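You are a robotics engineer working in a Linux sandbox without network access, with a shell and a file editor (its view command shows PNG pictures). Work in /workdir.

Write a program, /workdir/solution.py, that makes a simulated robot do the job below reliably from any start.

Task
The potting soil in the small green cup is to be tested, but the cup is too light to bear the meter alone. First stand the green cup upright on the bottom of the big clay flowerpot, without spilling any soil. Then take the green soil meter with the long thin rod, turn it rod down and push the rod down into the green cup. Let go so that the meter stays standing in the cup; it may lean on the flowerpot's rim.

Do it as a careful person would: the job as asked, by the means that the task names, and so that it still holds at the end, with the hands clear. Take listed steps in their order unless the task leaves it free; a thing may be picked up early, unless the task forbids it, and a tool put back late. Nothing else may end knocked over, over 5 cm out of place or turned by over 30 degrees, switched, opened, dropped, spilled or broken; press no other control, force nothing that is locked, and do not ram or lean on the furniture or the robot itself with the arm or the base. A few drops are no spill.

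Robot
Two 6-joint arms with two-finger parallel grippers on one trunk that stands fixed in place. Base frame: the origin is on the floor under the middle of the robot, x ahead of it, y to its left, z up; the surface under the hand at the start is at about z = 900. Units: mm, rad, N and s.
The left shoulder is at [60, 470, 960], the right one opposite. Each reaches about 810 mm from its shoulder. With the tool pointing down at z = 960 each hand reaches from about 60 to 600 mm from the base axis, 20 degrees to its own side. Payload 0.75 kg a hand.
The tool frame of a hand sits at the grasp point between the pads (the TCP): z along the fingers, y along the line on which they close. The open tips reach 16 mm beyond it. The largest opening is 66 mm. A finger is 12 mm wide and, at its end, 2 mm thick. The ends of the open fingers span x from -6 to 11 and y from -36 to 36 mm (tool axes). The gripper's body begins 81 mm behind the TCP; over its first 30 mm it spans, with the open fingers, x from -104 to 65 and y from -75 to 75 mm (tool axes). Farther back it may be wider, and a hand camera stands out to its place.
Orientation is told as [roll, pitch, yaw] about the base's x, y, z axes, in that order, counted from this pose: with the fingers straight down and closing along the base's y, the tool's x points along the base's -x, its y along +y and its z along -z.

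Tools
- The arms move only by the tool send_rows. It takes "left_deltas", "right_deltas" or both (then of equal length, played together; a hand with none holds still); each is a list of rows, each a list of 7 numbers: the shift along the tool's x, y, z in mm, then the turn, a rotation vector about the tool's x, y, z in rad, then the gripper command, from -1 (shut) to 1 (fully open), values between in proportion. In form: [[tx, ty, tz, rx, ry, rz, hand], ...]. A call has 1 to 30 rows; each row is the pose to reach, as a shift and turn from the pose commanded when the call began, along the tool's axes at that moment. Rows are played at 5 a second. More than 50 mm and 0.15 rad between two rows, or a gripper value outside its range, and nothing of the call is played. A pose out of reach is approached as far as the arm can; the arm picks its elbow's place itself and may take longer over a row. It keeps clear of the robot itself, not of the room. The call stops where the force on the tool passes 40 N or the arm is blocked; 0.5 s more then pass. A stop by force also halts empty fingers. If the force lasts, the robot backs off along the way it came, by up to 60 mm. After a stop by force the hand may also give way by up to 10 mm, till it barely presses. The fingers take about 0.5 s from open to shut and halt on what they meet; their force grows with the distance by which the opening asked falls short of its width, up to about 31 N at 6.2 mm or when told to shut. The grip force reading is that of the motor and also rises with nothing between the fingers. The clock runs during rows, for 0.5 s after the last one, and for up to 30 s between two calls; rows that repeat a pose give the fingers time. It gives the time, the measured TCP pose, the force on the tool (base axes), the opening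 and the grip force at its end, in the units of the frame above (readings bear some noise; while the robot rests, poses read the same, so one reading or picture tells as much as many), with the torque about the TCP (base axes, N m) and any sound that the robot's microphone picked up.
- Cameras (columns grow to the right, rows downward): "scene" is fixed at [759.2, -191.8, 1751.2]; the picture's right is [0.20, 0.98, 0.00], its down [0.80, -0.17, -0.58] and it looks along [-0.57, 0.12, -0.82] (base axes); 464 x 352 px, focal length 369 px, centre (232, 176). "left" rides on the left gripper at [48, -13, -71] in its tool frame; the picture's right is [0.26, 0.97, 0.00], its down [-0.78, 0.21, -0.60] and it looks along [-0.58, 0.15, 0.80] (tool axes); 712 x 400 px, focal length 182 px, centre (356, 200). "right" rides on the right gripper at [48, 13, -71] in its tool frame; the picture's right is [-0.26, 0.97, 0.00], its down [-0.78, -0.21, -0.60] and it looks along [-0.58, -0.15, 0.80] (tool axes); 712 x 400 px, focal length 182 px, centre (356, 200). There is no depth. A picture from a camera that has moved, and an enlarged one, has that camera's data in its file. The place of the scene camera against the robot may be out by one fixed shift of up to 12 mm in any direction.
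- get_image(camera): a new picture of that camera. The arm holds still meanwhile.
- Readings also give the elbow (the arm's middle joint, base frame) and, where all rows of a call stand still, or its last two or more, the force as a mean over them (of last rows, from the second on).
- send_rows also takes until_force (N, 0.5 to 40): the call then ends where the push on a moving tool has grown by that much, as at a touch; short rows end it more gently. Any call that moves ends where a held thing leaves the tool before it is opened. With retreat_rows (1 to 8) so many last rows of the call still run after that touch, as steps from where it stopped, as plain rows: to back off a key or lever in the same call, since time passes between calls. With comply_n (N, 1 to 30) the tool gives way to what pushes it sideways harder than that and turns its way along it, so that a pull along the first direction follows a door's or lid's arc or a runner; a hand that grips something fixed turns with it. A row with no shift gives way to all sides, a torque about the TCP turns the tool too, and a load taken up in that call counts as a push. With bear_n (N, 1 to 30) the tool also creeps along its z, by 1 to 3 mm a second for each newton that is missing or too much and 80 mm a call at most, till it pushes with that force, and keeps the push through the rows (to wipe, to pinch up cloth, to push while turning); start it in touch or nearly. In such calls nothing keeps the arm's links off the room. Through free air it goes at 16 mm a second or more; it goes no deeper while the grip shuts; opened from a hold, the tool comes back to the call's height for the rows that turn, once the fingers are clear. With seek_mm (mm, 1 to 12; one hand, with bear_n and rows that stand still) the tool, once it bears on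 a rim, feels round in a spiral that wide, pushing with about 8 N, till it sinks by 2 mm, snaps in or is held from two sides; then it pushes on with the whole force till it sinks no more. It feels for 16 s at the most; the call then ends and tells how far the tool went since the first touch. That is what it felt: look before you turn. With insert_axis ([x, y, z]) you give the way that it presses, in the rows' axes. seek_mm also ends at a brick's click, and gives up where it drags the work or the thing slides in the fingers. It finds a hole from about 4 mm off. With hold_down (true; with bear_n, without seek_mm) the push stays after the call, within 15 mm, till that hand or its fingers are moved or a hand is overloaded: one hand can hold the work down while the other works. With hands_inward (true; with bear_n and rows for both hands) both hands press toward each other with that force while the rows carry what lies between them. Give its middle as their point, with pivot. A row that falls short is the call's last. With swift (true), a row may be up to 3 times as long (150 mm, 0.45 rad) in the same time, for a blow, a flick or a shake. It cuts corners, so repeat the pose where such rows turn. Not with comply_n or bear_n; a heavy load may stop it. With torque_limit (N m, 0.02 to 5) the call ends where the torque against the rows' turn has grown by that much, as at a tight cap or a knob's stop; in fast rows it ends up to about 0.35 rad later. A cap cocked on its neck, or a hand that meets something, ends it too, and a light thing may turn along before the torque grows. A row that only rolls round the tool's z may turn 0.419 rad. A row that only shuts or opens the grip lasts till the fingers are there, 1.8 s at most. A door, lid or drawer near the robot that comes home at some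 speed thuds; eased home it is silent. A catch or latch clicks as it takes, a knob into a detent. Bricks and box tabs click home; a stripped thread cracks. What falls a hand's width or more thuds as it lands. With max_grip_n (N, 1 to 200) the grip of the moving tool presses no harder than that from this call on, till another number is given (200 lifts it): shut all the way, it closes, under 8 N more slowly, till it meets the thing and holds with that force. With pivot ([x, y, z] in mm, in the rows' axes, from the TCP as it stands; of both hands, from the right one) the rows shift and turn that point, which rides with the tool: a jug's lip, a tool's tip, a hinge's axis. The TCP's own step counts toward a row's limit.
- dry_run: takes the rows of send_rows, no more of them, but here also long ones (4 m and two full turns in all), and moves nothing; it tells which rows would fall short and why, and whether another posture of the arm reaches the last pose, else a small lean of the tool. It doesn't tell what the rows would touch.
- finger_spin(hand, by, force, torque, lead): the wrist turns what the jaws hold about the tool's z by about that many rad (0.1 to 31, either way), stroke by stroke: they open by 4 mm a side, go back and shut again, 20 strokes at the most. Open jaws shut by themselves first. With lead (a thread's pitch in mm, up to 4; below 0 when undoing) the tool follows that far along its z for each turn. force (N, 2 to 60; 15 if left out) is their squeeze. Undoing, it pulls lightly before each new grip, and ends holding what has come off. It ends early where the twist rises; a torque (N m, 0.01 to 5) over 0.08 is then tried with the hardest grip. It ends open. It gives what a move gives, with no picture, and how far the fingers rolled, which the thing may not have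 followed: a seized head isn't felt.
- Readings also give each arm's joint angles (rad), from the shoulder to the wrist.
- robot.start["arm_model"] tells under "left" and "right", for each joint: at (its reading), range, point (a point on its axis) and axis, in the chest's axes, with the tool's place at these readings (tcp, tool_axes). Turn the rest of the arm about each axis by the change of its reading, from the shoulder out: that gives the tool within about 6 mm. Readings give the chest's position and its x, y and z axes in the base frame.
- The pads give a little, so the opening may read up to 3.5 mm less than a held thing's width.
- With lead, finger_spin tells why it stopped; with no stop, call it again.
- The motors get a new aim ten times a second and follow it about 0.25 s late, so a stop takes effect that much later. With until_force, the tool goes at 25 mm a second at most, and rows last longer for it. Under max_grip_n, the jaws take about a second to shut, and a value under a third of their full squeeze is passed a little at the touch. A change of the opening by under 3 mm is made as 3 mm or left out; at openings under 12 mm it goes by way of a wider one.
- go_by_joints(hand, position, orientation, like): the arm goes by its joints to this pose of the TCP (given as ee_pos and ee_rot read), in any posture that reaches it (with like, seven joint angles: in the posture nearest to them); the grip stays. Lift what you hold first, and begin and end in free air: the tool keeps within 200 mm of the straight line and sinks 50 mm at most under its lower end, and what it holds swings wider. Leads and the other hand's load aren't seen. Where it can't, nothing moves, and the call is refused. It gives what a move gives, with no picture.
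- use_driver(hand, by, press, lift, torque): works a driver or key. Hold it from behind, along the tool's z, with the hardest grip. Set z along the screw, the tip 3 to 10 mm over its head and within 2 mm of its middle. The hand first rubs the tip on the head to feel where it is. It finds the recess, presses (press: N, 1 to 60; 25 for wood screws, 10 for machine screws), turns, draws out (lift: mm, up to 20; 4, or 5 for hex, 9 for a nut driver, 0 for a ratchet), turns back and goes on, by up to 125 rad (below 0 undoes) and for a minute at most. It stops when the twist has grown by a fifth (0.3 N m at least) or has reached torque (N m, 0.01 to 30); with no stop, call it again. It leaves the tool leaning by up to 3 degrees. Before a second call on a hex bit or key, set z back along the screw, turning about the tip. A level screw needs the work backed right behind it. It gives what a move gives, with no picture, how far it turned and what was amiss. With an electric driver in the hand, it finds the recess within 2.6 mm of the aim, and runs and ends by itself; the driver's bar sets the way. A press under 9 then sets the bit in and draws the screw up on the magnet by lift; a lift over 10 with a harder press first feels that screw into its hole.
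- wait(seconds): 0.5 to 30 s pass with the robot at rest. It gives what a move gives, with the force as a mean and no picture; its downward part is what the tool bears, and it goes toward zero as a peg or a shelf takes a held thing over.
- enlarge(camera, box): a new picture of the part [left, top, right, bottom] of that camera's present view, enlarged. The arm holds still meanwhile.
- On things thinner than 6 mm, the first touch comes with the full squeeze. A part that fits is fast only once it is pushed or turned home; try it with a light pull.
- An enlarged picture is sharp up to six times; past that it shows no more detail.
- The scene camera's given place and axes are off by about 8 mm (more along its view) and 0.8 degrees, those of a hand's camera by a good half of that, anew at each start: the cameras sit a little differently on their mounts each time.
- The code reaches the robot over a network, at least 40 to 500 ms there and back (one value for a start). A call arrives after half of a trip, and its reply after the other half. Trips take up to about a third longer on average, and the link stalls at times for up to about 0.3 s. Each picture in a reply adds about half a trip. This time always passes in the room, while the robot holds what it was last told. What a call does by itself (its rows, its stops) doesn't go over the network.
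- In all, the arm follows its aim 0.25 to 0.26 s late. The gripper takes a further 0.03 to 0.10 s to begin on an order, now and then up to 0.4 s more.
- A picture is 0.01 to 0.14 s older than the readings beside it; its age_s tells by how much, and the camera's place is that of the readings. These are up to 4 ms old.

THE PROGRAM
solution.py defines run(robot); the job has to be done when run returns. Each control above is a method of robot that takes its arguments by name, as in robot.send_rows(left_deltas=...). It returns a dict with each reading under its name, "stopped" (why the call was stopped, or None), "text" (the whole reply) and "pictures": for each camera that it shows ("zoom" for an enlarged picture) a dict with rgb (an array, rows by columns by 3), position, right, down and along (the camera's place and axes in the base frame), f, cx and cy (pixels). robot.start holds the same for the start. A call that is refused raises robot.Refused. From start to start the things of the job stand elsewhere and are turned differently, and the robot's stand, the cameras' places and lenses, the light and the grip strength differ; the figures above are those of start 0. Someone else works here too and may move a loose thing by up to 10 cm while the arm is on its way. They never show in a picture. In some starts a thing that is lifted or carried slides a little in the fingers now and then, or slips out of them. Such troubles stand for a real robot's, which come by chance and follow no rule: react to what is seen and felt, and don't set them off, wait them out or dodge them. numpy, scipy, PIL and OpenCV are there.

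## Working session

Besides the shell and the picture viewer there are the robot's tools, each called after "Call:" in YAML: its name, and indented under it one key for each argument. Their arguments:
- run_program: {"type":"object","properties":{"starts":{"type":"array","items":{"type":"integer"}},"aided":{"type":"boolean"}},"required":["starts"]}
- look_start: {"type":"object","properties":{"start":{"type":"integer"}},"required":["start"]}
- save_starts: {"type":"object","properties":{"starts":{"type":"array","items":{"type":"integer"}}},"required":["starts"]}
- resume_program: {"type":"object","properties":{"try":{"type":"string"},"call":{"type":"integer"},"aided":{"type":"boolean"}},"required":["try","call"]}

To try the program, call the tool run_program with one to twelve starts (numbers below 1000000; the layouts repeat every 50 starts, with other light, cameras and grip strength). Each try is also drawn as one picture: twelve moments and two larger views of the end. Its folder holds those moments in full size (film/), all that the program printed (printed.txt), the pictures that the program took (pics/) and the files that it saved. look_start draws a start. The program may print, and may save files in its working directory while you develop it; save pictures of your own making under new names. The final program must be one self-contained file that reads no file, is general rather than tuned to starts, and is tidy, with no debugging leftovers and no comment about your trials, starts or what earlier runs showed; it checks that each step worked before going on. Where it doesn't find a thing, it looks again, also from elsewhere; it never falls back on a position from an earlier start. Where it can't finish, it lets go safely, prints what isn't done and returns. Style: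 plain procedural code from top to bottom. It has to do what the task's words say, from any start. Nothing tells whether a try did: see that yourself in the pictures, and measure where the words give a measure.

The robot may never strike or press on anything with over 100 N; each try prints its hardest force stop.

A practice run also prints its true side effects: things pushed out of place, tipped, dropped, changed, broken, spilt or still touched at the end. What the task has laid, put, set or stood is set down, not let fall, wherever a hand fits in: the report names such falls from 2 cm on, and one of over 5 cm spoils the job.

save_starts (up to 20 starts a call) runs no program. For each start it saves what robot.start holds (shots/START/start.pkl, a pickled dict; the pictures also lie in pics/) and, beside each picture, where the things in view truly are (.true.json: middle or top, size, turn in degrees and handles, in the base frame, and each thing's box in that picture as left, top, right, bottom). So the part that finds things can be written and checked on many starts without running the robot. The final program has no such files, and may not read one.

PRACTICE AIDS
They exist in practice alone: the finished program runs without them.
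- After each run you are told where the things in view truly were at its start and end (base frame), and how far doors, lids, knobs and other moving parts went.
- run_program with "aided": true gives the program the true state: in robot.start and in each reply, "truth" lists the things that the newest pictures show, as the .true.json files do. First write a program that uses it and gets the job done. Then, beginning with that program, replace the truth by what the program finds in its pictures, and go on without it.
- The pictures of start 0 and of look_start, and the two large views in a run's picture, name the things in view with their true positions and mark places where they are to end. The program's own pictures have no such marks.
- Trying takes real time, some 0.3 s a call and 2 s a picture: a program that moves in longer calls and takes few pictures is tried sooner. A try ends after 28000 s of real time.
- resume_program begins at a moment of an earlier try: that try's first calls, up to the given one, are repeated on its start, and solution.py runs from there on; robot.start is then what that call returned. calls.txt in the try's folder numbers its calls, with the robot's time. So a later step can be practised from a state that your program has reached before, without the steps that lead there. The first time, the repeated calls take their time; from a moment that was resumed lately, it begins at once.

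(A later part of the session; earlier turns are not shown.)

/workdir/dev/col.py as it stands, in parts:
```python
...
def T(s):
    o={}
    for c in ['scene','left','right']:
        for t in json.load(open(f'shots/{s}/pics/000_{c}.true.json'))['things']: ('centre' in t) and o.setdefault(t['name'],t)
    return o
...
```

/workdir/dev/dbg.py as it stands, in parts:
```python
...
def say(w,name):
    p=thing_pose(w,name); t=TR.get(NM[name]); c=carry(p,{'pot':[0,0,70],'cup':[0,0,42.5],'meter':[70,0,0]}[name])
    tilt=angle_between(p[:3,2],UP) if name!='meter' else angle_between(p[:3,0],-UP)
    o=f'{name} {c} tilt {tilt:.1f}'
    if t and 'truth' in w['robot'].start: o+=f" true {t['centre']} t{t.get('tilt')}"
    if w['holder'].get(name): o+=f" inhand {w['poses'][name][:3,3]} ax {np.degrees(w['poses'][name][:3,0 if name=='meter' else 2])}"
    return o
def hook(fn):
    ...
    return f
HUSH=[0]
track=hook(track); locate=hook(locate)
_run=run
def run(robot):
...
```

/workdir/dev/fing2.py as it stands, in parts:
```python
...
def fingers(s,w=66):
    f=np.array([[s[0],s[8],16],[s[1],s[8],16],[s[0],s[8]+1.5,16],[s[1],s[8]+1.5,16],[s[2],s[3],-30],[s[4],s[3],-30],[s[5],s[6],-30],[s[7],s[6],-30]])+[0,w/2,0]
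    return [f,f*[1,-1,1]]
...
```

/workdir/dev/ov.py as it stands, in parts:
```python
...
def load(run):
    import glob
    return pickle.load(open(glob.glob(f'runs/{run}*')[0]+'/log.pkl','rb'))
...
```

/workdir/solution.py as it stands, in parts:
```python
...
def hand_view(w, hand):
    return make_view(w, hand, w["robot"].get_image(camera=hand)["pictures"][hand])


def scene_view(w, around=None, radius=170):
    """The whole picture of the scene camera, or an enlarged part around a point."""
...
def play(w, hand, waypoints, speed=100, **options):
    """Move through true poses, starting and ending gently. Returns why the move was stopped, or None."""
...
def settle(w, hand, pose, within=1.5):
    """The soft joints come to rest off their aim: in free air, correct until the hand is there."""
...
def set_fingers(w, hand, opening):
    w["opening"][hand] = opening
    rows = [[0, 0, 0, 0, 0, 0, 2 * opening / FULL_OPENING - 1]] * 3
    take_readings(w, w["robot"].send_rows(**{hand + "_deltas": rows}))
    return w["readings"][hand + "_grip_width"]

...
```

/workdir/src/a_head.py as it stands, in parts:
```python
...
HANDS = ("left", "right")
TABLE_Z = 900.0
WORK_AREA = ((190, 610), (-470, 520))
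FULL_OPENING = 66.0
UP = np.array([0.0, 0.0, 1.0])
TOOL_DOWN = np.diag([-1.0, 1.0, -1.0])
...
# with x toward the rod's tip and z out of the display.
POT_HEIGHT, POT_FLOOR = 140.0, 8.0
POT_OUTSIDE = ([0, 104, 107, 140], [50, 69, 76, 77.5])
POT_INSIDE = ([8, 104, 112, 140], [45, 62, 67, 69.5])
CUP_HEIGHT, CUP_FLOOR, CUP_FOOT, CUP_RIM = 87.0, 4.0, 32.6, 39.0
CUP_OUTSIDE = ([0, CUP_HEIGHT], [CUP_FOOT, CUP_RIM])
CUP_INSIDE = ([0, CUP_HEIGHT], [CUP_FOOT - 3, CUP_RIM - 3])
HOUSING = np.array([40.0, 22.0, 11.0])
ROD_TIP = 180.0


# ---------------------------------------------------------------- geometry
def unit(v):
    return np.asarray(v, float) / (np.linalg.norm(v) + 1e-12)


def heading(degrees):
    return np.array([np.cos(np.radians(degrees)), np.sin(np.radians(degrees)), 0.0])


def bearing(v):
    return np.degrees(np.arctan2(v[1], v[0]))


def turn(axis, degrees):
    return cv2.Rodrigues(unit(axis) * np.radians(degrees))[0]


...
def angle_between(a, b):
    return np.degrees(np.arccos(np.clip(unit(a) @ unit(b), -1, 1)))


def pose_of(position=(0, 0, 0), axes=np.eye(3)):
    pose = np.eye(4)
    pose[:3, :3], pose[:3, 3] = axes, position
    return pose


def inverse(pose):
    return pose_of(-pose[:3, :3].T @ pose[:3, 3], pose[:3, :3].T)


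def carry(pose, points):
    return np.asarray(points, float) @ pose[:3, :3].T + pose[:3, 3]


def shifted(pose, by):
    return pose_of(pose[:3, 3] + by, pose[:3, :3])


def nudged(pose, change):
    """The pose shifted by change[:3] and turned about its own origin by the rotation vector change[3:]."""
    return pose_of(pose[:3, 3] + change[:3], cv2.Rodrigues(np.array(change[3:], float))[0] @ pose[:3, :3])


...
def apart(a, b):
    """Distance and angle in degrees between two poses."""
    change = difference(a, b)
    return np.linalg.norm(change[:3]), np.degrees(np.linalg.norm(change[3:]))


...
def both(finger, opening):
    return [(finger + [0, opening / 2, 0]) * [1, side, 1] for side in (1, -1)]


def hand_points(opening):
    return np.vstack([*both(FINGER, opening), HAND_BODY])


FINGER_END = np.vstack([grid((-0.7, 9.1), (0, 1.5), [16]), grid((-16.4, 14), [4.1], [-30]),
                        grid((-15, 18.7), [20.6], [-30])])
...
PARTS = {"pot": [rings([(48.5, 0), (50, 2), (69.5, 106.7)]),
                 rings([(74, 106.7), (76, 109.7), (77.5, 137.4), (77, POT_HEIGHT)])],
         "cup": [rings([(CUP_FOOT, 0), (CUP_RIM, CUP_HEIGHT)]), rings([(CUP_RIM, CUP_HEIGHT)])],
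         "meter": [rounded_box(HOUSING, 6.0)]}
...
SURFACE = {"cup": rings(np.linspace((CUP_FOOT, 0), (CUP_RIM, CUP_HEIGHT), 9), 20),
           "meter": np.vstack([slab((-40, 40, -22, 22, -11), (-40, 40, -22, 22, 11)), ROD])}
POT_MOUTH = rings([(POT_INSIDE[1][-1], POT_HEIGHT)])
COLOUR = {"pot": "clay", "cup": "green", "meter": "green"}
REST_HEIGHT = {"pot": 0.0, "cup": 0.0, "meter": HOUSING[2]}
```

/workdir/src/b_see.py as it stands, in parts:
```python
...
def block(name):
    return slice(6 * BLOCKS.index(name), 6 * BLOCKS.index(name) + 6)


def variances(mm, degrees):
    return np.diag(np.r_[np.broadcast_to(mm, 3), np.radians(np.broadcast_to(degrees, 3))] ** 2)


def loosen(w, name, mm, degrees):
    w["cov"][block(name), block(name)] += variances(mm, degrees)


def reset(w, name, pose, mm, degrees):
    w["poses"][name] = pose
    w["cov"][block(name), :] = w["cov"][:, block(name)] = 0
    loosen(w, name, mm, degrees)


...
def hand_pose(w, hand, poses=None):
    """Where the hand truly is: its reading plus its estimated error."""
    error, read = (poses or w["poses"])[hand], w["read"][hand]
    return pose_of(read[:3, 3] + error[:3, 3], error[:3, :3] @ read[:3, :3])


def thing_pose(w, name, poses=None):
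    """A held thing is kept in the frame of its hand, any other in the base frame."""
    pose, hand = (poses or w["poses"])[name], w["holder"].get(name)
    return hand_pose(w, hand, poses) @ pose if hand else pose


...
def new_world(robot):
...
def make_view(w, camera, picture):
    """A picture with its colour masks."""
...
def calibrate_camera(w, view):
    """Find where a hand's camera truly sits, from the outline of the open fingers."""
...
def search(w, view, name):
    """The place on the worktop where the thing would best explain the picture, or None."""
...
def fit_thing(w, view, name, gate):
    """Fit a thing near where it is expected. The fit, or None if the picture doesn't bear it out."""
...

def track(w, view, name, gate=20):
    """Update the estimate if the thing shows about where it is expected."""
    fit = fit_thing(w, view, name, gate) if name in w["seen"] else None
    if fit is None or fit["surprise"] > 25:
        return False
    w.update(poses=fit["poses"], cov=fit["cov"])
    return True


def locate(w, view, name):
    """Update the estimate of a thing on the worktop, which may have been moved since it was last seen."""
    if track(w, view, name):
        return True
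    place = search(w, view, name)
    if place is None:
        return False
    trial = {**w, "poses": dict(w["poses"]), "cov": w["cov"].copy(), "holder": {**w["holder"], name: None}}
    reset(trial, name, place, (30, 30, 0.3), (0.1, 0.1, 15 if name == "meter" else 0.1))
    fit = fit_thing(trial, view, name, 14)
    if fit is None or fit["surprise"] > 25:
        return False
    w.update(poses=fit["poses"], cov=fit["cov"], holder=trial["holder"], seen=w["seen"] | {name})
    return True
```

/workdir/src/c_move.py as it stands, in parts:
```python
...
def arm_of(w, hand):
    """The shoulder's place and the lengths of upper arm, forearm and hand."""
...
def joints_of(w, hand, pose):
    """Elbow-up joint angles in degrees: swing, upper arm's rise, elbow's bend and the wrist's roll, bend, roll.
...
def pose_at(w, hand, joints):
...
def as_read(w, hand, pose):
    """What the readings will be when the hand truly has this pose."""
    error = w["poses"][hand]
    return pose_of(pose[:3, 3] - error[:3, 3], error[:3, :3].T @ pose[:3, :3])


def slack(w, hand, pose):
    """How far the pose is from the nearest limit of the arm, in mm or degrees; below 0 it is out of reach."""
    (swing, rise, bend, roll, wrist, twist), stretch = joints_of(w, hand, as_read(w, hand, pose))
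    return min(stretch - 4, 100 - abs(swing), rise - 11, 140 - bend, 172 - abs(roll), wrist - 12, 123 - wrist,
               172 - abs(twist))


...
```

```bash
cd /workdir; rm -f src/d_plan0.py; cat > src/d_plan.py <<'E'


# ---------------------------------------------------------------- planning

def standing(w):
    return [name for name in PARTS if name in w["seen"] and not w["holder"].get(name)]


def room(w, points, names):
    """Each point's distance from the nearest of the named things; below 0 within a wall."""
    gaps = [np.full(len(points), 200.0)]
    for name in names:
        local = carry(inverse(w["poses"][name]), points)
        if name == "meter":
            gaps.append(np.linalg.norm(np.maximum(abs(local) - HOUSING, 0), axis=1))
            gaps.append(np.linalg.norm(local - np.clip(local, 0, (ROD_TIP, 0, 0)), axis=1) - 2)
        else:
            inside, outside = WALLS[name]
            radius, z, height = np.hypot(local[:, 0], local[:, 1]), local[:, 2], outside[0][-1]
            sideways = np.maximum(np.interp(z, *inside) - radius, radius - np.interp(z, *outside))
            gaps.append(np.where(z > height, np.hypot(np.maximum(sideways, 0), z - height), sideways))
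    return np.min(gaps, 0)


def headroom(w, points):
    """How high points are above the worktop, with each thing on it taken as a steep hill."""
    gaps = [points[..., 2] - TABLE_Z - 15, CROWDED_X - points[..., 0]]
    for name in standing(w):
        hull = carry(w["poses"][name], np.vstack(PARTS[name]))
        middle = hull[:, :2].mean(0)
        beyond = np.linalg.norm(points[..., :2] - middle, axis=-1) - np.linalg.norm(hull[:, :2] - middle, axis=1).max()
        gaps.append(points[..., 2] - hull[:, 2].max() + 3 * np.maximum(beyond, 0))
    return np.min(gaps, 0)


def route(w, hand, goal):
    """Poses through free air to the goal: a line in joint angles, bowed so that it keeps clear. None if blocked."""
    held = [name for name in SURFACE if w["holder"].get(name) == hand]
    body = np.vstack([hand_points(w["opening"][hand])] + [carry(w["poses"][name], SURFACE[name]) for name in held])[::2]
    first, last = (joints_of(w, hand, as_read(w, hand, pose))[0] for pose in (hand_pose(w, hand), goal))
    t = np.linspace(0, 1, 17)[:, None]

    def poses(bow):
        line = first + t * (last - first) + 6 * t * (1 - t) * ((1 - t) * bow[:6] + t * bow[6:])
        return [as_true(w, hand, pose_at(w, hand, joints)) for joints in line]

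    def margins(bow):
        path = poses(bow)
        tilts = [angle_between(pose[:3, :3] @ w["poses"]["cup"][:3, 2], UP) * ("cup" in held) for pose in path]
        return np.c_[headroom(w, np.array([carry(pose, body) for pose in path])).min(1),
                     [3 * slack(w, hand, pose) for pose in path], 3 * (45 - np.array(tilts))]

    bow = least_squares(lambda b: np.r_[np.maximum(0, [35, 15, 20] - margins(b)[1:-1]).ravel(), 0.4 * b],
                        np.zeros(12), x_scale=10.0, ftol=0.01, max_nfev=25).x
    left = margins(bow)
    return poses(bow)[1:] if (left.min(0) > np.minimum(np.minimum(left[0], left[-1]) - 8, [10, 0, 0])).all() else None


def eased(w, hand, foot, grip, body, walls, firmness):
    """A held thing's pose near foot and as high that keeps off the walls and in reach, and the margin that is left.
    The hand's pose (grip) and the points (body) are given in its frame. Firmness holds against shifts and turns."""
    def pose(p):
        return nudged(foot, np.r_[p[:2], 0, np.radians(p[2:])])

    def margins(p):
        return room(w, carry(pose(p), body), walls), slack(w, hand, pose(p) @ grip)

    def faults(p):
        gaps, reach = margins(p)
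        return np.r_[6 * np.exp(-gaps / 6), 3 * max(0, 4 - reach), np.multiply(firmness, p)]

    best = least_squares(faults, np.zeros(5), bounds=(-12, 12), x_scale=3.0, ftol=1e-3, max_nfev=25).x
    gaps, reach = margins(best)
    return pose(best), min(gaps.min(), 2 * reach + 4)


def way_up(w, hand, foot, grip, body, walls, top):
    """Poses of a held thing from foot up to a height, each eased off the walls, and the least margin on the way."""
    way, least = [foot], np.inf
    while way[-1][2, 3] < top - 1:
        step = min(10 + 0.05 * (way[-1][2, 3] - foot[2, 3]), top - way[-1][2, 3]) / max(way[-1][2, 2], 0.5)
        pose, margin = eased(w, hand, shifted(way[-1], step * way[-1][:3, 2]), grip, body, walls, (.3, .3, .4, .4, .4))
        way, least = way + [pose], min(least, margin)
    return way, least


def cup_grasp(hand, azimuth):
    """The hand's pose in the cup's frame when it pinches the wall at this azimuth, its camera over the opening."""
    outward = heading(azimuth)
    closing = outward if hand == "left" else -outward
    axes = turn(np.cross(UP, outward), 3) @ np.c_[np.cross(UP, closing), closing, -UP]
    return pose_of(outward * (CUP_RIM - 1.5) + UP * (CUP_HEIGHT - 7) - 4 * axes[:, 0], axes)


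def meter_grasp(pitch, roll=0, along=0, flip=0):
    """The hand's pose in the meter's frame when it takes the housing by its sides, its camera looking at the tip."""
    axes = turn((1, 0, 0), roll) @ turn(UP, flip) @ turn((0, 1, 0), -pitch) @ TOOL_DOWN
    lowest = (np.vstack(both(FINGER_END, 52)) @ axes[2]).min()
    pads = np.array([4.0, 0, 10]) @ axes.T
    return pose_of((along - pads[0], -pads[1], 3 - HOUSING[2] - lowest), axes)


def cup_plan(w, hand, grip, top=POT_ENTRY):
    """The hand's way from the cup's place on the pot's floor up to a height of the cup's foot, and its margin."""
    grip = pose_of(axes=turn(UP, -bearing(grip[:3, 3]))) @ grip
    body = np.vstack([carry(grip, hand_points(CUP_RELEASE)), SURFACE["cup"]])
    floor = w["poses"]["pot"][:3, 3] + POT_FLOOR * UP
    toward_arm = bearing(arm_of(w, hand)[0] - floor)
    foot = pose_of(floor - 5 * heading(toward_arm), turn(UP, toward_arm))
    foot, margin = eased(w, hand, foot, grip, body, ["pot"], (.5, .5, 2, 2, .2))
    way, least = way_up(w, hand, foot, grip, body, ["pot"], top)
    return [pose @ grip for pose in way], min(margin, least)
E
python3 - <<'E'
a=open('/workdir/src/a_head.py').read()
a=a.replace('''POT_OUTSIDE = ([0, 104, 107, 140], [50, 69, 76, 77.5])
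POT_INSIDE = ([8, 104, 112, 140], [45, 62, 67, 69.5])
''','').replace('''CUP_OUTSIDE = ([0, CUP_HEIGHT], [CUP_FOOT, CUP_RIM])
CUP_INSIDE = ([0, CUP_HEIGHT], [CUP_FOOT - 3, CUP_RIM - 3])
''','''WALLS = {"pot": (([8, 104, 112, 140], [45, 62, 67, POT_BORE]), ([0, 104, 107, 140], [50, 69, 76, 77.5])),
         "cup": (([0, CUP_HEIGHT], [CUP_FOOT - 3, CUP_RIM - 3]), ([0, CUP_HEIGHT], [CUP_FOOT, CUP_RIM]))}
''').replace("POT_HEIGHT, POT_FLOOR = 140.0, 8.0","POT_HEIGHT, POT_FLOOR, POT_BORE = 140.0, 8.0, 69.5").replace("POT_INSIDE[1][-1]","POT_BORE")
a=a.replace("FULL_OPENING = 66.0\n","CROWDED_X = 620.0\nFULL_OPENING, CUP_RELEASE = 66.0, 10.0\n").replace("ROD_TIP = 180.0\n","ROD_TIP = 180.0\nPOT_ENTRY = TABLE_Z + POT_HEIGHT + 30\n")
open('/workdir/src/a_head.py','w').write(a)
c=open('/workdir/src/c_move.py').read()
c=c.replace('''def slack(''','''def as_true(w, hand, read):
    error = w["poses"][hand]
    return pose_of(read[:3, 3] + error[:3, 3], error[:3, :3] @ read[:3, :3])


def slack(''')
open('/workdir/src/c_move.py','w').write(c)
E
cat > dev/off.py <<'E'
import sys,pickle,json,time,types; sys.path.insert(0,'dev')
import glob
for f in sorted(glob.glob('src/*.py')): exec(compile(open(f).read(),f,'exec'))
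from col import T
np.set_printoptions(precision=1,suppress=True,linewidth=200)
NM={'pot':'clay plant pot','cup':'soil cup','meter':'soil moisture meter'}
def world(s):
    d=pickle.load(open(f'shots/{s}/start.pkl','rb')); t=T(s)
    w=new_world(types.SimpleNamespace(start=d))
    for n in PARTS:
        c=np.array(t[NM[n]]['centre']); y=t[NM[n]]['yaw']*(n=='meter')
        p=np.r_[c[:2]-(70*heading(y)[:2] if n=='meter' else 0),TABLE_Z+REST_HEIGHT[n]]
        reset(w,n,pose_of(p,turn(UP,y)),2,1); w['seen'].add(n)
    return w
E
cat > dev/t1.py <<'E'
exec(open('dev/off.py').read())
print(len(hand_points(10)))
for s,h in((19,'left'),(9,'left'),(0,'left'),(4,'left'),(25,'left'),(38,'left'),(15,'right'),(7,'left')):
    w=world(s); g=cup_grasp(h,0); t0=time.time(); way,m=cup_plan(w,h,g); pot=w['poses']['pot'][:3,3]
    print(s,h,round(np.linalg.norm((pot-arm_of(w,h)[0])[:2])),f'margin {m:.1f} {time.time()-t0:.2f}s')
    if s in(0,38):
      for p in way:
        f=p@inverse(g); print('    ',f[:3,3]-pot,f'tilt {angle_between(f[:3,2],UP):.1f} slack {slack(w,h,p):.1f} room {room(w,carry(p,hand_points(10)),["pot"]).min():.1f} {room(w,carry(f,SURFACE["cup"]),["pot"]).min():.1f}',joints_of(w,h,p)[0])
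    else:
      for p in way[0],way[-1]:
        f=p@inverse(g); print('    ',f[:3,3]-pot,f'tilt {angle_between(f[:3,2],UP):.1f}')
E
python3 dev/t1.py
```

```text
630
19 left 414 margin 4.9 0.22s
     [ 2.1 -2.3  8. ] tilt 4.2
     [  6.2  -6.7 170. ] tilt 6.1
9 left 482 margin 4.9 0.30s
     [ 2.1 -2.3  8. ] tilt 4.2
     [  5.2  -5.5 170. ] tilt 1.6
0 left 502 margin 5.0 0.27s
     [ 1.9 -2.5  8. ] tilt 4.2 slack 35.3 room 5.0 9.2 [-54.9  54.3  57.8   0.3  87.7 -96.2]
     [-1.2  1.8 18. ] tilt 7.5 slack 28.4 room 10.9 13.1 [-54.8  51.9  51.7   0.2  94.6 -96.1]
     [-1.5  2.1 28.5] tilt 7.9 slack 25.7 room 14.3 14.6 [-54.8  51.4  49.    0.2  97.3 -96.1]
     [-1.5  2.  39.5] tilt 7.3 slack 24.5 room 17.5 16.5 [-54.8  51.9  47.7   0.2  98.5 -96.1]
     [-1.1  1.6 51.1] tilt 6.9 slack 22.9 room 21.8 19.0 [-54.8  52.1  45.9   0.2 100.1 -96. ]
     [-0.7  1.  63.3] tilt 6.5 slack 20.9 room 26.3 21.8 [-54.8  52.   43.4   0.2 102.1 -96. ]
     [-0.2  0.2 76. ] tilt 6.2 slack 18.3 room 31.5 24.2 [-54.8  51.5  40.    0.2 104.7 -96. ]
     [ 0.5 -0.7 89.4] tilt 6.1 slack 15.0 room 37.5 25.5 [-54.8  50.4  35.5   0.2 108.  -96. ]
     [  1.3  -1.8 103.5] tilt 6.1 slack 11.0 room 46.6 26.7 [-54.8  48.6  29.7   0.2 112.  -96. ]
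     [  2.2  -3.  118.3] tilt 6.1 slack 5.8 room 58.5 28.4 [-54.8  45.7  21.6   0.2 117.2 -96. ]
     [  2.8  -3.8 133.8] tilt 4.4 slack 4.0 room 69.9 30.7 [-54.8  45.8  18.6   0.3 118.5 -96. ]
     [  3.1  -4.2 150.1] tilt 1.9 slack 4.0 room 82.0 33.0 [-54.8  47.6  18.6   0.3 117.9 -95.9]
     [  3.   -4.  167.2] tilt 0.6 slack 4.0 room 95.2 42.1 [-54.8  49.4  18.6   0.3 117.3 -95.9]
     [  2.9  -3.9 170. ] tilt 1.0 slack 4.0 room 97.4 44.3 [-54.8  49.8  18.6   0.3 117.2 -95.9]
4 left 544 margin 5.0 0.30s
     [ 1.8 -2.7  8. ] tilt 4.2
     [ -2.2   3.8 170. ] tilt 6.6
25 left 571 margin 5.0 0.20s
     [ 1.8 -2.6  8. ] tilt 4.2
     [ -5.1   8.4 170. ] tilt 10.3
38 left 589 margin 1.1 0.27s
     [ 3.3 -5.9  8. ] tilt 1.4 slack 2.7 room 1.1 5.7 [-57.7  30.9  17.1   0.8 102.1 -91.4]
     [ 3.4 -4.6 18. ] tilt 1.4 slack 3.4 room 2.8 8.5 [-57.8  32.3  17.9   1.3 101.9 -90.2]
     [ 4.  -5.3 28.5] tilt 1.8 slack 3.7 room 5.2 9.5 [-57.9  33.5  18.3   1.7 101.5 -89.1]
     [ 3.7 -4.9 39.5] tilt 2.4 slack 3.8 room 7.8 12.0 [-57.9  34.7  18.5   1.7 101.6 -88.6]
     [ 3.  -4.  51.1] tilt 3.0 slack 4.0 room 11.1 15.4 [-57.8  35.9  18.6   1.6 101.8 -88.5]
     [ 2.4 -3.4 63.3] tilt 3.8 slack 4.0 room 14.1 18.4 [-57.8  37.1  18.6   1.6 102.  -88.5]
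     [ 1.8 -2.8 76. ] tilt 4.8 slack 4.0 room 18.0 21.7 [-57.8  38.3  18.6   1.5 102.1 -88.4]
     [ 0.8 -1.9 89.4] tilt 5.9 slack 4.0 room 22.7 25.4 [-57.8  39.7  18.6   1.5 102.3 -88.5]
     [ -0.4  -0.6 103.5] tilt 7.1 slack 4.0 room 28.0 28.5 [-57.9  41.   18.6   1.5 102.4 -88.5]
     [ -1.8   1.  118.3] tilt 8.4 slack 4.0 room 37.9 28.6 [-57.9  42.5  18.6   1.5 102.6 -88.5]
     [ -3.6   3.  133.8] tilt 9.7 slack 4.0 room 50.3 29.1 [-57.9  44.1  18.6   1.5 102.8 -88.5]
     [ -5.6   5.5 150.1] tilt 11.2 slack 4.0 room 64.3 29.9 [-58.   45.7  18.6   1.5 103.  -88.6]
     [ -8.    8.4 167.2] tilt 12.7 slack 4.0 room 79.6 32.9 [-58.1  47.4  18.6   1.6 103.2 -88.6]
     [ -8.5   9.  170. ] tilt 13.0 slack 4.0 room 82.2 34.1 [-58.1  47.7  18.6   1.6 103.2 -88.6]
15 right 594 margin -0.1 0.16s
     [5.3 6.3 8. ] tilt 0.8
     [-11.5  -6.8 170. ] tilt 13.9
7 left 602 margin -1.2 0.14s
     [ 5.7 -8.4  8. ] tilt 1.9
     [-14.2   7.2 170. ] tilt 15.8
```

```bash
cd /workdir; python3 - <<'E'
d=open('/workdir/src/d_plan.py').read()
d=d.replace('SURFACE["cup"]])\n    floor','SURFACE["cup"] * [0.92, 0.92, 1]])\n    floor').replace("(.5, .5, 2, 2, .2)","(.5, .5, 4, 4, .2)")
d+='''

def leaning(tip, toward, lean):
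    """The frame of the rod's tip when the meter stands there, faces that way and leans that way."""
    return pose_of(tip, turn(UP, toward) @ turn((0, 1, 0), lean))


def meter_facing(w, hand, grip):
    """The way that the meter should face and lean: one that suits the arm, and best to the cup's side of the pot."""
    grip = inverse(TIP_FRAME) @ grip
    tip, points = carry(w["poses"]["cup"], (0, 0, CUP_FLOOR)), hand_points(FULL_OPENING)

    def worth(toward):
        leant = leaning(tip, toward, 22) @ grip
        poses = [leaning(tip, toward, 8) @ grip, leant, backed(leant, 60), backed(leant, 110)]
        margins = [slack(w, hand, pose) for pose in poses] + [headroom(w, carry(poses[-1], points)).min()]
        return min(*margins, 18 + 0.1 * min(margins)) + 0.5 * (tip - w["poses"]["pot"][:3, 3]) @ heading(toward)

    return max(range(0, 360, 8), key=worth)


def meter_plan(w, hand, grip, toward, top=POT_ENTRY):
    """The hand's way from the meter's place in the cup up to a height of the rod's tip, and its margin."""
    grip = inverse(TIP_FRAME) @ grip
    body = np.vstack([carry(grip, hand_points(FULL_OPENING)), carry(inverse(TIP_FRAME), SURFACE["meter"])])
    foot = leaning(carry(w["poses"]["cup"], (0, 0, CUP_FLOOR)), toward, 8)
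    foot, margin = eased(w, hand, foot, grip, body, ["pot", "cup"], (2, 2, .6, .6, .3))
    way, least = way_up(w, hand, foot, grip, body, ["pot", "cup"], top)
    return [pose @ grip for pose in way], min(margin, least)


def entry_plan(w, hand, name, grip):
    return cup_plan(w, hand, grip) if name == "cup" else meter_plan(w, hand, grip, meter_facing(w, hand, grip))


def grasp_margin(w, hand, pose, opening, others):
    """What is left of reach and room when the hand goes to a grasp along its fingers."""
    poses = [pose, backed(pose, 45), shifted(pose, 35 * UP)]
    points = np.vstack([carry(p, hand_points(opening)[::2]) for p in poses])
    return min(*[slack(w, hand, p) for p in poses], room(w, points, others).min() - 3, CROWDED_X - points[:, 0].max(),
               3 * (points[:, 2].min() - TABLE_Z + 6))


def grasps(hand, name, final):
    """Grasps in the thing's frame, each with a price. Only final ones serve to put the meter in the cup."""
    if name == "cup":
        return [(cup_grasp(hand, azimuth), 0) for azimuth in range(0, 360, 15)]
    return [(meter_grasp(pitch, roll, along, flip), 0.2 * abs(pitch - 25 * final) + 0.6 * abs(roll) + 0.2 * abs(along))
            for pitch in ((25, 35, 15, 5) if final else (0, 15, -15, 30, -30)) for roll in (0, 6, -6, 12, -12)
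            for along in (0, -15, 15) for flip in ((0,) if final else (0, 180))]


def best_grasp(w, hand, name, pose, final):
    """The best grasp of the thing at this pose, or None if there is none with room and reach."""
    others = [other for other in standing(w) if other != name]
    best, best_worth = None, -np.inf
    for grasp, price in grasps(hand, name, final):
        margin = grasp_margin(w, hand, pose @ grasp, PICK_OPENING[name], others)
        worth = min(margin, 12 + 0.1 * margin) - price
        if margin > 1 and worth > best_worth:
            best, best_worth = grasp, worth
    return best
'''
open('/workdir/src/d_plan.py','w').write(d)
a=open('/workdir/src/a_head.py').read()
a=a.replace('''def nudged(''','''def backed(pose, by):
    return shifted(pose, -by * pose[:3, 2])


def nudged(''')
a=a.replace("POT_MOUTH =","TIP_FRAME = pose_of((ROD_TIP, 0, 0), turn((0, 1, 0), -90))\nPOT_MOUTH =")
a=a.replace("FULL_OPENING, CUP_RELEASE = 66.0, 10.0\n","FULL_OPENING, CUP_RELEASE = 66.0, 10.0\nPICK_OPENING = {\"cup\": 30.0, \"meter\": FULL_OPENING}\n")
open('/workdir/src/a_head.py','w').write(a)
E
cat > dev/t2.py <<'E'
exec(open('dev/off.py').read())
print(TIP_FRAME); g=meter_grasp(25); print(g, np.degrees(g[:3,:3]))
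for s in range(40):
    w=world(s); t0=time.time(); pot=w['poses']['pot'][:3,3]; o=f'{s}'
    for h in HANDS:
        m=cup_plan(w,h,cup_grasp(h,0))[1]; g=best_grasp(w,h,'cup',w['poses']['cup'],True)
        o+=f" cup{h[0]} {m:.0f}"+('' if g is None else f" az{bearing(g[:3,3])-bearing(arm_of(w,h)[0]-w['poses']['cup'][:3,3]):.0f}")
    w['poses']['cup']=pose_of(pot+[0,0,8]+6*unit((pot-arm_of(w,'left')[0])*[1,1,0]))
    for h in HANDS[::-1]:
        g=best_grasp(w,h,'meter',w['poses']['meter'],True); G=meter_grasp(25) if g is None else g
        tw=meter_facing(w,h,G); way,m=meter_plan(w,h,G,tw)
        o+=f" | {h[0]} "+('nograsp' if g is None else f"p{np.degrees(np.arcsin(g[0,2])):.0f} r{np.degrees(np.arcsin(g[1,2])):.0f} x{g[0,3]:.0f}")+f" tw {(tw-bearing(arm_of(w,h)[0]-pot)+180)%360-180:.0f} m {m:.0f}"
        if h=='right':
            f=way[-1]@inverse(G); o+=f" top lean {angle_between(f[:3,0],-UP):.0f} q{joints_of(w,h,way[0])[0].round().astype(int)}"
    print(o,f'{time.time()-t0:.1f}s')
E
python3 dev/t2.py
```

```text
[[  0.   0.  -1. 180.]
 [  0.   1.   0.   0.]
 [  1.   0.   0.   0.]
 [  0.   0.   0.   1.]]
[[-0.9  0.   0.4 -0.6]
 [ 0.   1.   0.  -0. ]
 [-0.4  0.  -0.9 10.3]
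 [ 0.   0.   0.   1. ]] [[-51.9   0.   24.2]
 [  0.   57.3   0. ]
 [-24.2   0.  -51.9]]
0 cupl 3 az-148 cupr -1 | r p25 r0 x-1 tw 39 m 24 top lean 8 q[42 59 73 79 55 84] | l p35 r-5 x-17 tw -45 m 24 0.8s
1 cupl 3 az-58 cupr -3 | r p25 r0 x-1 tw 44 m 24 top lean 8 q[44 52 62 76 63 87] | l nograsp tw -46 m 24 0.8s
2 cupl 3 az-78 cupr -4 | r p25 r0 x-1 tw 37 m 24 top lean 8 q[47 52 62 76 52 90] | l p35 r0 x-2 tw -41 m 24 0.8s
3 cupl 3 az-30 cupr -4 | r p25 r0 x-1 tw 37 m 24 top lean 8 q[47 52 62 76 52 90] | l nograsp tw -49 m 24 0.8s
4 cupl 3 az-30 cupr 3 | r p25 r0 x-1 tw 41 m 24 top lean 8 q[37 65 82 80 60 80] | l nograsp tw -42 m 24 0.8s
5 cupl 3 az-32 cupr -5 | r p25 r0 x-1 tw 43 m 24 top lean 8 q[38 51 61 76 60 89] | l nograsp tw -42 m 24 0.8s
6 cupl 2 az-43 cupr 3 | r p25 r0 x-1 tw 39 m 24 top lean 8 q[33 63 79 80 56 81] | l nograsp tw -38 m 24 0.8s
7 cupl -1 az-79 cupr 3 | r p15 r0 x1 tw 56 m 24 top lean 8 q[28 50 66 86 79 75] | l nograsp tw -38 m 24 0.8s
8 cupl 3 az-1 cupr 3 | r p25 r0 x-1 tw 38 m 24 top lean 8 q[42 64 80 80 55 81] | l nograsp tw -42 m 24 0.8s
9 cupl 3 az-23 cupr -8 | r p25 r0 x-1 tw 39 m 12 top lean 9 q[44 46 53 74 56 94] | l nograsp tw -44 m 24 0.8s
10 cupl 3 az5 cupr -5 | r p25 r0 x-1 tw 43 m 24 top lean 8 q[38 51 61 76 60 89] | l nograsp tw -42 m 24 0.8s
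11 cupl 3 az-55 cupr 3 | r p25 r0 x-1 tw 42 m 24 top lean 8 q[34 69 88 80 63 77] | l nograsp tw -40 m 24 0.8s
12 cupl 3 az-102 cupr 3 | r p25 r0 x-1 tw 44 m 24 top lean 8 q[42 64 80 79 63 80] | l p35 r-10 x-17 tw -47 m 24 0.8s
13 cupl 3 az-44 cupr -10 | r p5 r0 x18 tw 65 m 9 top lean 11 q[46 19 19 92 81 89] | l p5 r0 x18 tw 103 m 9 0.9s
14 cupl 3 az0 cupr 3 | r p15 r0 x1 tw 57 m 24 top lean 8 q[34 52 69 86 80 74] | l nograsp tw -42 m 24 0.8s
15 cupl -4 az-51 cupr 0 | r p5 r0 x3 tw 60 m 23 top lean 8 q[24 40 56 95 85 74] | l nograsp tw -41 m 12 0.8s
16 cupl 3 az-10 cupr -4 | r p25 r0 x-1 tw 41 m 24 top lean 8 q[41 52 62 76 58 89] | l p35 r0 x-2 tw -41 m 24 0.6s
17 cupl 3 az-13 cupr 3 | r p25 r0 x-1 tw 41 m 24 top lean 8 q[37 65 82 80 60 80] | l nograsp tw -42 m 24 0.6s
18 cupl 3 az-84 cupr -1 | r p35 r0 x-2 tw 39 m 24 top lean 8 q[44 59 66 62 57 99] | l p35 r0 x-2 tw -45 m 24 0.6s
19 cupl 3 az-130 cupr -8 | r p5 r0 x3 tw 58 m 12 top lean 12 q[47 20 19 93 75 90] | l p15 r0 x1 tw -52 m 24 0.6s
20 cupl 3 az-50 cupr 3 | r p25 r0 x-1 tw 39 m 24 top lean 8 q[41 64 81 80 56 81] | l nograsp tw -42 m 24 0.6s
21 cupl 3 az-134 cupr -4 | r p5 r0 x18 tw 67 m 9 top lean 11 q[44 19 19 92 85 90] | l p5 r0 x3 tw 96 m 12 0.7s
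22 cupl 3 az-36 cupr -164 | r p25 r0 x-1 tw -6 m 12 top lean 15 q[  60   27   19  -17   27 -162] | l p25 r0 x-1 tw -44 m 24 0.7s
23 cupl 3 az-118 cupr -4 | r nograsp tw 32 m 12 top lean 8 q[46 47 54 73 46 97] | l nograsp tw -47 m 24 0.7s
24 cupl 3 az-65 cupr 3 | r p25 r0 x-1 tw 38 m 24 top lean 8 q[43 64 81 81 55 81] | l nograsp tw -42 m 24 0.8s
25 cupl 3 az-85 cupr 3 | r p15 r0 x1 tw 60 m 24 top lean 8 q[31 50 66 84 84 75] | l nograsp tw -43 m 24 0.6s
26 cupl 3 az-84 cupr -3 | r p5 r0 x3 tw 56 m 12 top lean 11 q[39 25 27 94 77 87] | l nograsp tw -45 m 24 1.2s
27 cupl 3 az3 cupr 3 | r p15 r0 x1 tw 41 m 24 top lean 8 q[37 62 85 94 63 68] | l nograsp tw -43 m 24 1.0s
28 cupl 3 az-133 cupr -4 | r p5 r0 x3 tw 61 m 12 top lean 9 q[40 35 47 94 85 78] | l nograsp tw -46 m 24 1.0s
29 cupl 3 az-173 cupr -43 | r p25 r0 x-1 tw 32 m 12 top lean 12 q[ 47  39  39  67  47 106] | l nograsp tw -42 m 24 1.1s
30 cupl 3 az-9 cupr 3 | r p5 r0 x3 tw 64 m 23 top lean 8 q[34 45 65 93 91 70] | l nograsp tw -41 m 24 0.7s
31 cupl 3 az-149 cupr 3 | r p25 r-11 x-1 tw 34 m 24 top lean 8 q[34 66 84 79 66 76] | l nograsp tw -41 m 24 0.5s
32 cupl 3 az-10 cupr -8 | r p25 r11 x-1 tw 47 m 12 top lean 8 q[44 48 56 74 52 95] | l p35 r10 x-17 tw -36 m 24 0.6s
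33 cupl 3 az-13 cupr -1 | r p15 r0 x1 tw 55 m 24 top lean 8 q[39 46 59 86 76 78] | l nograsp tw -45 m 24 0.6s
34 cupl 3 az-8 cupr -1 | r p15 r0 x1 tw 55 m 24 top lean 8 q[39 46 59 86 76 78] | l p35 r0 x-2 tw -45 m 24 0.5s
35 cupl 3 az-2 cupr -3 | r p25 r0 x-1 tw 40 m 12 top lean 10 q[43 43 48 73 58 96] | l nograsp tw -45 m 24 0.8s
36 cupl 3 az-77 cupr -4 | r p5 r12 x3 tw 58 m 24 top lean 8 q[ 45  46  66 101  70  69] | l nograsp tw -45 m 24 0.5s
37 cupl 3 az-60 cupr -1 | r p25 r-5 x-1 tw 39 m 24 top lean 8 q[41 56 68 77 63 84] | l nograsp tw -45 m 24 0.9s
38 cupl 2 az1 cupr 3 | r p15 r0 x1 tw 62 m 24 top lean 8 q[28 51 68 84 86 74] | l nograsp tw -42 m 24 0.9s
39 cupl 3 az-52 cupr -2 | r p5 r0 x3 tw 63 m 12 top lean 9 q[30 35 47 94 87 78] | l p25 r11 x-1 tw -33 m 24 0.9s
```

```bash
cd /workdir; python3 - <<'E'
d=open('/workdir/src/d_plan.py').read()
d=d.replace('''    gaps = [points[..., 2] - TABLE_Z - 15, CROWDED_X - points[..., 0]]''','''    gaps = [points[..., 2] - TABLE_Z - 30, points[..., 0] - FREE_X[0], FREE_X[1] - points[..., 0]]''')
d=d.replace("CROWDED_X - points[:, 0].max()","FREE_X[1] - points[:, 0].max()")
i=d.index('def meter_facing'); j=d.index('def meter_plan')
d=d[:i]+'''def withdrawn(pose, toward):
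    return shifted(pose, 90 * heading(toward) + 50 * UP)


def meter_facing(w, hand, grip):
    """The way that the meter should face and lean: one that suits the arm and keeps it off the far worktop."""
    grip = inverse(TIP_FRAME) @ grip
    tip, points = carry(w["poses"]["cup"], (0, 0, CUP_FLOOR)), hand_points(FULL_OPENING)

    def worth(toward):
        leant = leaning(tip, toward, 22) @ grip
        poses = [leaning(tip, toward, 8) @ grip, leant, withdrawn(leant, toward)]
        margin = min(*[slack(w, hand, pose) for pose in poses], headroom(w, carry(poses[-1], points)).min())
        return min(margin, 18 + 0.1 * margin) - 3 * heading(toward)[0]

    return max(range(0, 360, 8), key=worth)


'''+d[j:]
d=d.replace('''def entry_plan(w, hand, name, grip):
    return cup_plan(w, hand, grip) if name == "cup" else meter_plan(w, hand, grip, meter_facing(w, hand, grip))
''','''def entry_plan(w, hand, name, grip, toward=None):
    if name == "cup":
        return cup_plan(w, hand, grip)
    return meter_plan(w, hand, grip, meter_facing(w, hand, grip) if toward is None else toward)
''')
d=d.replace("def cup_plan(w, hand, grip, top=POT_ENTRY):","def cup_plan(w, hand, grip):").replace("def meter_plan(w, hand, grip, toward, top=POT_ENTRY):","def meter_plan(w, hand, grip, toward):").replace('["pot"], top)','["pot"])').replace('["pot", "cup"], top)','["pot", "cup"])')
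d=d.replace('''def way_up(w, hand, foot, grip, body, walls, top):
    """Poses of a held thing from foot up to a height, each eased off the walls, and the least margin on the way."""
    way, least = [foot], np.inf
    while way[-1][2, 3] < top - 1:
        step = min(10 + 0.05 * (way[-1][2, 3] - foot[2, 3]), top - way[-1][2, 3]) / max(way[-1][2, 2], 0.5)
''','''def way_up(w, hand, foot, grip, body, walls):
    """Poses of a held thing from foot to above the pot, each eased off the walls, and the least margin on the way."""
    way, least = [foot], np.inf
    while way[-1][2, 3] < TABLE_Z + POT_HEIGHT + 25:
        step = (10 + 0.05 * (way[-1][2, 3] - foot[2, 3])) / max(way[-1][2, 2], 0.5)
''')
open('/workdir/src/d_plan.py','w').write(d)
a=open('/workdir/src/a_head.py').read()
a=a.replace("CROWDED_X = 620.0\n","FREE_X = (-80.0, 605.0)\n").replace("POT_ENTRY = TABLE_Z + POT_HEIGHT + 30\n","")
open('/workdir/src/a_head.py','w').write(a)
b=open('/workdir/src/b_see.py').read()
i=b.index('def track(')
b=b[:i]+'''def track(w, view, name, gate=20):
    """Update the estimate if the thing shows about where it is expected."""
    fit = fit_thing(w, view, name, gate) if name in w["seen"] else None
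    if fit is None or fit["surprise"] > 25:
        return False
    w.update(poses=fit["poses"], cov=fit["cov"])
    return True


def supposing(w):
    """A copy of the estimate to try something on."""
    return {**w, "poses": dict(w["poses"]), "cov": w["cov"].copy(), "holder": dict(w["holder"]), "seen": set(w["seen"])}


def try_at(w, view, name, pose, mm, degrees, gate=14):
    """Adopt a new place for a thing that isn't held if the picture bears it out."""
    trial = supposing(w)
    trial["holder"][name] = None
    trial["seen"].add(name)
    reset(trial, name, pose, mm, degrees)
    if not track(trial, view, name, gate):
        return False
    w.update(trial)
    return True


def locate(w, view, name):
    """Update the estimate of a thing on the worktop, which may have been moved since it was last seen."""
    loosen(w, name, (0.7, 0.7, 0), (0, 0, 0.5 * (name == "meter")))
    if track(w, view, name):
        return True
    place = search(w, view, name)
    return place is not None and try_at(w, view, name, place, (30, 30, 0.3), (0.1, 0.1, 0.1 + 15 * (name == "meter")))


def allow_turn(w, name, about, mm, degrees):
    """Loosen a thing for shifts and for turns about a point, all in the frame in which it is kept."""
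    lever = np.eye(6)
    lever[:3, 3:] = np.cross(np.eye(3), w["poses"][name][:3, 3] - about).T
    w["cov"][block(name), block(name)] += lever @ variances(mm, degrees) @ lever.T


def in_fingers(w, view, name):
    """Update where a thing sits in the fingers, in which it may slide. False if it is no longer there."""
    for mm, degrees, gate in (((2.5, 0.5, 2.5), (1, 3, 1), 15), ((8, 1, 8), (3, 20, 3), 30)):
        trial = supposing(w)
        allow_turn(trial, name, PADS, mm, degrees)
        if track(trial, view, name, gate):
            pads = carry(inverse(trial["poses"][name]), PADS)
            if name == "cup":
                gripped = pads[2] < CUP_HEIGHT + 6 and abs(np.hypot(*pads[:2]) - CUP_RIM) < 10
            else:
                gripped = (abs(pads) < HOUSING + 8).all()
            if gripped:
                w.update(trial)
                return True
    return False
'''
open('/workdir/src/b_see.py','w').write(b)
a=open('/workdir/src/a_head.py').read()
a=a.replace("FINGER_END =","PADS = np.array([4.0, 0.0, 10.0])\nFINGER_END =")
open('/workdir/src/a_head.py','w').write(a)
d=open('/workdir/src/d_plan.py').read()
d=d.replace("pads = np.array([4.0, 0, 10]) @ axes.T","pads = axes @ PADS")
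open('/workdir/src/d_plan.py','w').write(d)
E
cat > src/e_steps.py <<'E'


# ---------------------------------------------------------------- steps

def travel(w, hand, goal):
    path = route(w, hand, goal)
    return path is not None and not play(w, hand, path, 150)


def park(w, hand):
    home = pose_of(arm_of(w, hand)[0] + (240, 0, 200), TOOL_DOWN)
    return apart(hand_pose(w, hand), home)[0] < 50 or travel(w, hand, home)


def first_look(w):
    views = {camera: make_view(w, camera, picture) for camera, picture in w["robot"].start["pictures"].items()}
    for hand in HANDS:
        calibrate_camera(w, views[hand])
    for name in PARTS:
        locate(w, views["scene"], name) if name != "meter" else find(w, name)
    for hand in HANDS:
        for name in PARTS:
            track(w, views[hand], name)


def find(w, name):
    """Look for a thing on the worktop: where it was, then everywhere, then from the hands."""
    spots = [w["poses"][name][:3, 3]] if name in w["seen"] else []
    spots += [(400, y, TABLE_Z) for y in ((-220, 40, 300) if name == "meter" else (300, 40, -220))]
    for spot in spots:
        if locate(w, scene_view(w, spot, 200), name):
            return True
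    return False


def pick(w, hand, name, final):
    """Take a thing from the worktop and lift it."""
    w["opening"][hand] = PICK_OPENING[name]
    for _ in range(4):
        place = w["poses"][name]
        grasp = best_grasp(w, hand, name, place, final)
        if grasp is None:
            return False
        height = next((h for h in (100, 80, 60) if slack(w, hand, backed(place @ grasp, h)) > 3), 45)
        if not travel(w, hand, backed(place @ grasp, height)):
            return False
        view = hand_view(w, hand)
        track(w, view, "pot")
        if not locate(w, view, name):
            return False
        mm, degrees = apart(place, w["poses"][name])
        if mm < 25 and degrees < 10:
            break
    else:
        return False
    for height in (35, 0):
        place = w["poses"][name]
        goal = backed(place @ grasp, height)
        stopped = play(w, hand, [goal], 50)
        if height:
            settle(w, hand, goal)
        if stopped or not locate(w, hand_view(w, hand), name) or apart(place, w["poses"][name])[0] > 10:
            play(w, hand, [backed(hand_pose(w, hand), 70 - height)], 60)
            return False
    settle(w, hand, w["poses"][name] @ grasp, 3)
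    st(w, hand, 'before shut')
    set_fingers(w, hand, 0)
    st(w, hand, 'shut')
    reset(w, name, inverse(hand_pose(w, hand)) @ w["poses"][name], 4, 4)
    w["holder"][name] = hand
    in_fingers(w, hand_view(w, hand), name)
    stopped = play(w, hand, [shifted(hand_pose(w, hand), 35 * UP)], 50)
    st(w, hand, 'lifted')
    return in_fingers(w, hand_view(w, hand), name)


def let_go(w, hand, name, opening):
    pose = thing_pose(w, name)
    set_fingers(w, hand, opening)
    w["holder"][name] = None
    reset(w, name, pose, 3, 2)


def look_into_pot(w, hand, name):
    view = hand_view(w, hand)
    held = in_fingers(w, view, name)
    seen = locate(w, view, "pot")
    if name == "meter":
        seen = track(w, view, "cup") and seen
    return held and seen


def lower(w, hand, name, toward):
    """Bring the held thing over the pot and down to just above its place."""
    def plan():
        way, margin = entry_plan(w, hand, name, inverse(w["poses"][name]), toward)
        print('   margin', round(margin, 1))
        return way

    way = plan()
    if not travel(w, hand, way[-1]):
        return None
    level = len(way)
    for stop in (9, 5) if name == "meter" else (6, 2):
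        st(w, hand, f'level {level}')
        look_into_pot(w, hand, name)
        way = plan()
        play(w, hand, way[stop:level][::-1], 60)
        level = stop
    st(w, hand, f'level {level}')
    look_into_pot(w, hand, name)
    way = plan()
    settle(w, hand, way[level])
    return way[:level][::-1]


def stand_cup(w, hand):
    way = lower(w, hand, "cup", None)
    play(w, hand, way[:-1] + [shifted(way[-1], -1.5 * UP)], 25)
    st(w, hand, 'down')
    look_into_pot(w, hand, "cup")
    let_go(w, hand, "cup", CUP_RELEASE)
    st(w, hand, 'open')
    here = hand_pose(w, hand)
    tips = pose_of(carry(here, (4, 0, 16)), here[:3, :3] @ TOOL_DOWN)
    grip = inverse(tips) @ here
    way = way_up(w, hand, tips, grip, carry(grip, hand_points(CUP_RELEASE)), ["pot", "cup"])[0]
    play(w, hand, [pose @ grip for pose in way[1:]], 50)
    view = hand_view(w, hand)
    locate(w, view, "pot")
    return try_at(w, view, "cup", pose_of(w["poses"]["pot"][:3, 3] + POT_FLOOR * UP), (8, 8, 1.5), (3, 3, 0.1))


def stand_meter(w, hand):
    toward = meter_facing(w, hand, inverse(w["poses"]["meter"]))
    way = lower(w, hand, "meter", toward)
    scene_view(w, w["poses"]["pot"][:3, 3] + 160 * UP, 150)
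    for k in range(len(way)):
        play(w, hand, way[k:k + 1], 25)
        st(w, hand, f'push {carry(thing_pose(w, "meter"), (ROD_TIP, 0, 0))}')
    look_into_pot(w, hand, "meter")
    scene_view(w, w["poses"]["pot"][:3, 3] + 160 * UP, 150)
    frame = thing_pose(w, "meter") @ TIP_FRAME
    grip = inverse(frame) @ hand_pose(w, hand)
    surface = carry(inverse(TIP_FRAME), SURFACE["meter"])
    lean = next(a for a in range(0, 45) if room(w, carry(leaning(frame[:3, 3], toward, a), surface), ["pot"]).min() < 1)
    print('lean', lean, 'tip', frame[:3, 3], 'cup room', room(w, carry(leaning(frame[:3, 3], toward, lean), surface), ["cup"]).min())
    play(w, hand, [leaning(frame[:3, 3], toward, a) @ grip for a in np.linspace(angle_between(frame[:3, 2], UP), lean, 4)[1:]], 30)
    st(w, hand, f'leant {carry(thing_pose(w, "meter"), (ROD_TIP, 0, 0))}')
    look_into_pot(w, hand, "meter")
    scene_view(w, w["poses"]["pot"][:3, 3] + 160 * UP, 150)
    let_go(w, hand, "meter", FULL_OPENING)
    st(w, hand, 'open')
    hand_view(w, hand)
    play(w, hand, [withdrawn(hand_pose(w, hand), toward)], 50)
    allow_turn(w, "meter", frame[:3, 3], 8, 8)
    view = hand_view(w, hand)
    track(w, view, "pot")
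    track(w, view, "meter", 30)
    w["robot"].wait(seconds=3)
    view = scene_view(w, w["poses"]["pot"][:3, 3] + 160 * UP, 150)
    track(w, view, "pot")
    track(w, view, "meter", 30)


def run(robot):
    w = new_world(robot)
    first_look(w)
    park(w, "right")
    print(pick(w, "left", "cup", True))
    print(stand_cup(w, "left"))
    park(w, "left")
    find(w, "meter")
    print(pick(w, "right", "meter", True))
    stand_meter(w, "right")
    park(w, "right")
E
python3 - <<'E'
s=open('/workdir/dev/dbg.py').read()
s=s.replace("HUSH=[0]\n","""HUSH=[0]
def st(w,h,tag): print(f"[{w['robot'].n}]",tag,hand_pose(w,h)[:3,3],'F',np.array(w['readings'][h+'_contact_force']),'w',w['readings'][h+'_grip_width'],'q',joints_of(w,h,w['read'][h])[0].round().astype(int))
""")
s=s.replace("track=hook(track); locate=hook(locate)","track=hook(track)")
s=s.replace("""    if w['holder'].get(name): o+=""","""    if name=='meter': o+=f" tip {carry(p,[180,0,0])}"
    if w['holder'].get(name): o+=""")
open('/workdir/dev/dbg.py','w').write(s)
E
cat > build.sh <<'E'
#!/bin/bash
cd /workdir; cat src/[a-z]_*.py > solution.py; [ "$1" = final ] || cat dev/dbg.py >> solution.py; python3 -m pyflakes solution.py 2>/dev/null; python3 -c "import ast;ast.parse(open('solution.py').read())"; wc -l solution.py
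E
chmod +x build.sh; ./build.sh; python3 dev/t2.py | awk 'NR>8' | cut -c1-110 | head -16
```

```text
1013 solution.py
 [  0.   57.3   0. ]
 [-24.2   0.  -51.9]]
0 cupl 3 az-148 cupr -1 | r p25 r0 x-1 tw 39 m 24 top lean 8 q[42 59 73 79 55 84] | l p35 r-5 x-17 tw -45 m 24
1 cupl 3 az-58 cupr -3 | r p25 r0 x-1 tw 36 m 24 top lean 8 q[46 57 70 79 52 86] | l nograsp tw -38 m 24 0.9s
2 cupl 3 az-78 cupr -4 | r p25 r0 x-1 tw 37 m 24 top lean 8 q[47 52 62 76 52 90] | l p35 r0 x-2 tw -41 m 24 0.
3 cupl 3 az-30 cupr -4 | r p25 r0 x-1 tw 37 m 24 top lean 8 q[47 52 62 76 52 90] | l nograsp tw -41 m 24 0.8s
4 cupl 3 az-30 cupr 3 | r p25 r0 x-1 tw 41 m 24 top lean 8 q[37 65 82 80 60 80] | l nograsp tw -42 m 24 0.8s
5 cupl 3 az-32 cupr -5 | r p25 r0 x-1 tw 35 m 24 top lean 8 q[40 56 69 78 50 87] | l nograsp tw -42 m 24 0.8s
6 cupl 2 az-43 cupr 3 | r p25 r0 x-1 tw 39 m 24 top lean 8 q[33 63 79 80 56 81] | l nograsp tw -38 m 24 0.8s
7 cupl -1 az-79 cupr 3 | r p15 r0 x1 tw 40 m 24 top lean 8 q[31 62 84 95 61 68] | l nograsp tw -38 m 24 0.9s
8 cupl 3 az-1 cupr 3 | r p25 r0 x-1 tw 38 m 24 top lean 8 q[42 64 80 80 55 81] | l nograsp tw -42 m 24 0.8s
9 cupl 3 az-23 cupr -8 | r p25 r0 x-1 tw 31 m 24 top lean 8 q[46 52 62 76 45 93] | l nograsp tw -44 m 24 0.9s
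10 cupl 3 az5 cupr -5 | r p25 r0 x-1 tw 35 m 24 top lean 8 q[40 56 69 78 50 87] | l nograsp tw -42 m 24 0.8s
11 cupl 3 az-55 cupr 3 | r p25 r0 x-1 tw 42 m 24 top lean 8 q[34 69 88 80 63 77] | l nograsp tw -40 m 24 0.5s
12 cupl 3 az-102 cupr 3 | r p25 r0 x-1 tw 36 m 24 top lean 8 q[44 69 87 83 53 79] | l p35 r-10 x-17 tw -47 m 2
13 cupl 3 az-44 cupr -10 | r p5 r0 x18 tw 17 m 9 top lean 7 q[ 57  52  79 133  40  41] | l p5 r0 x18 tw -41 m 
```

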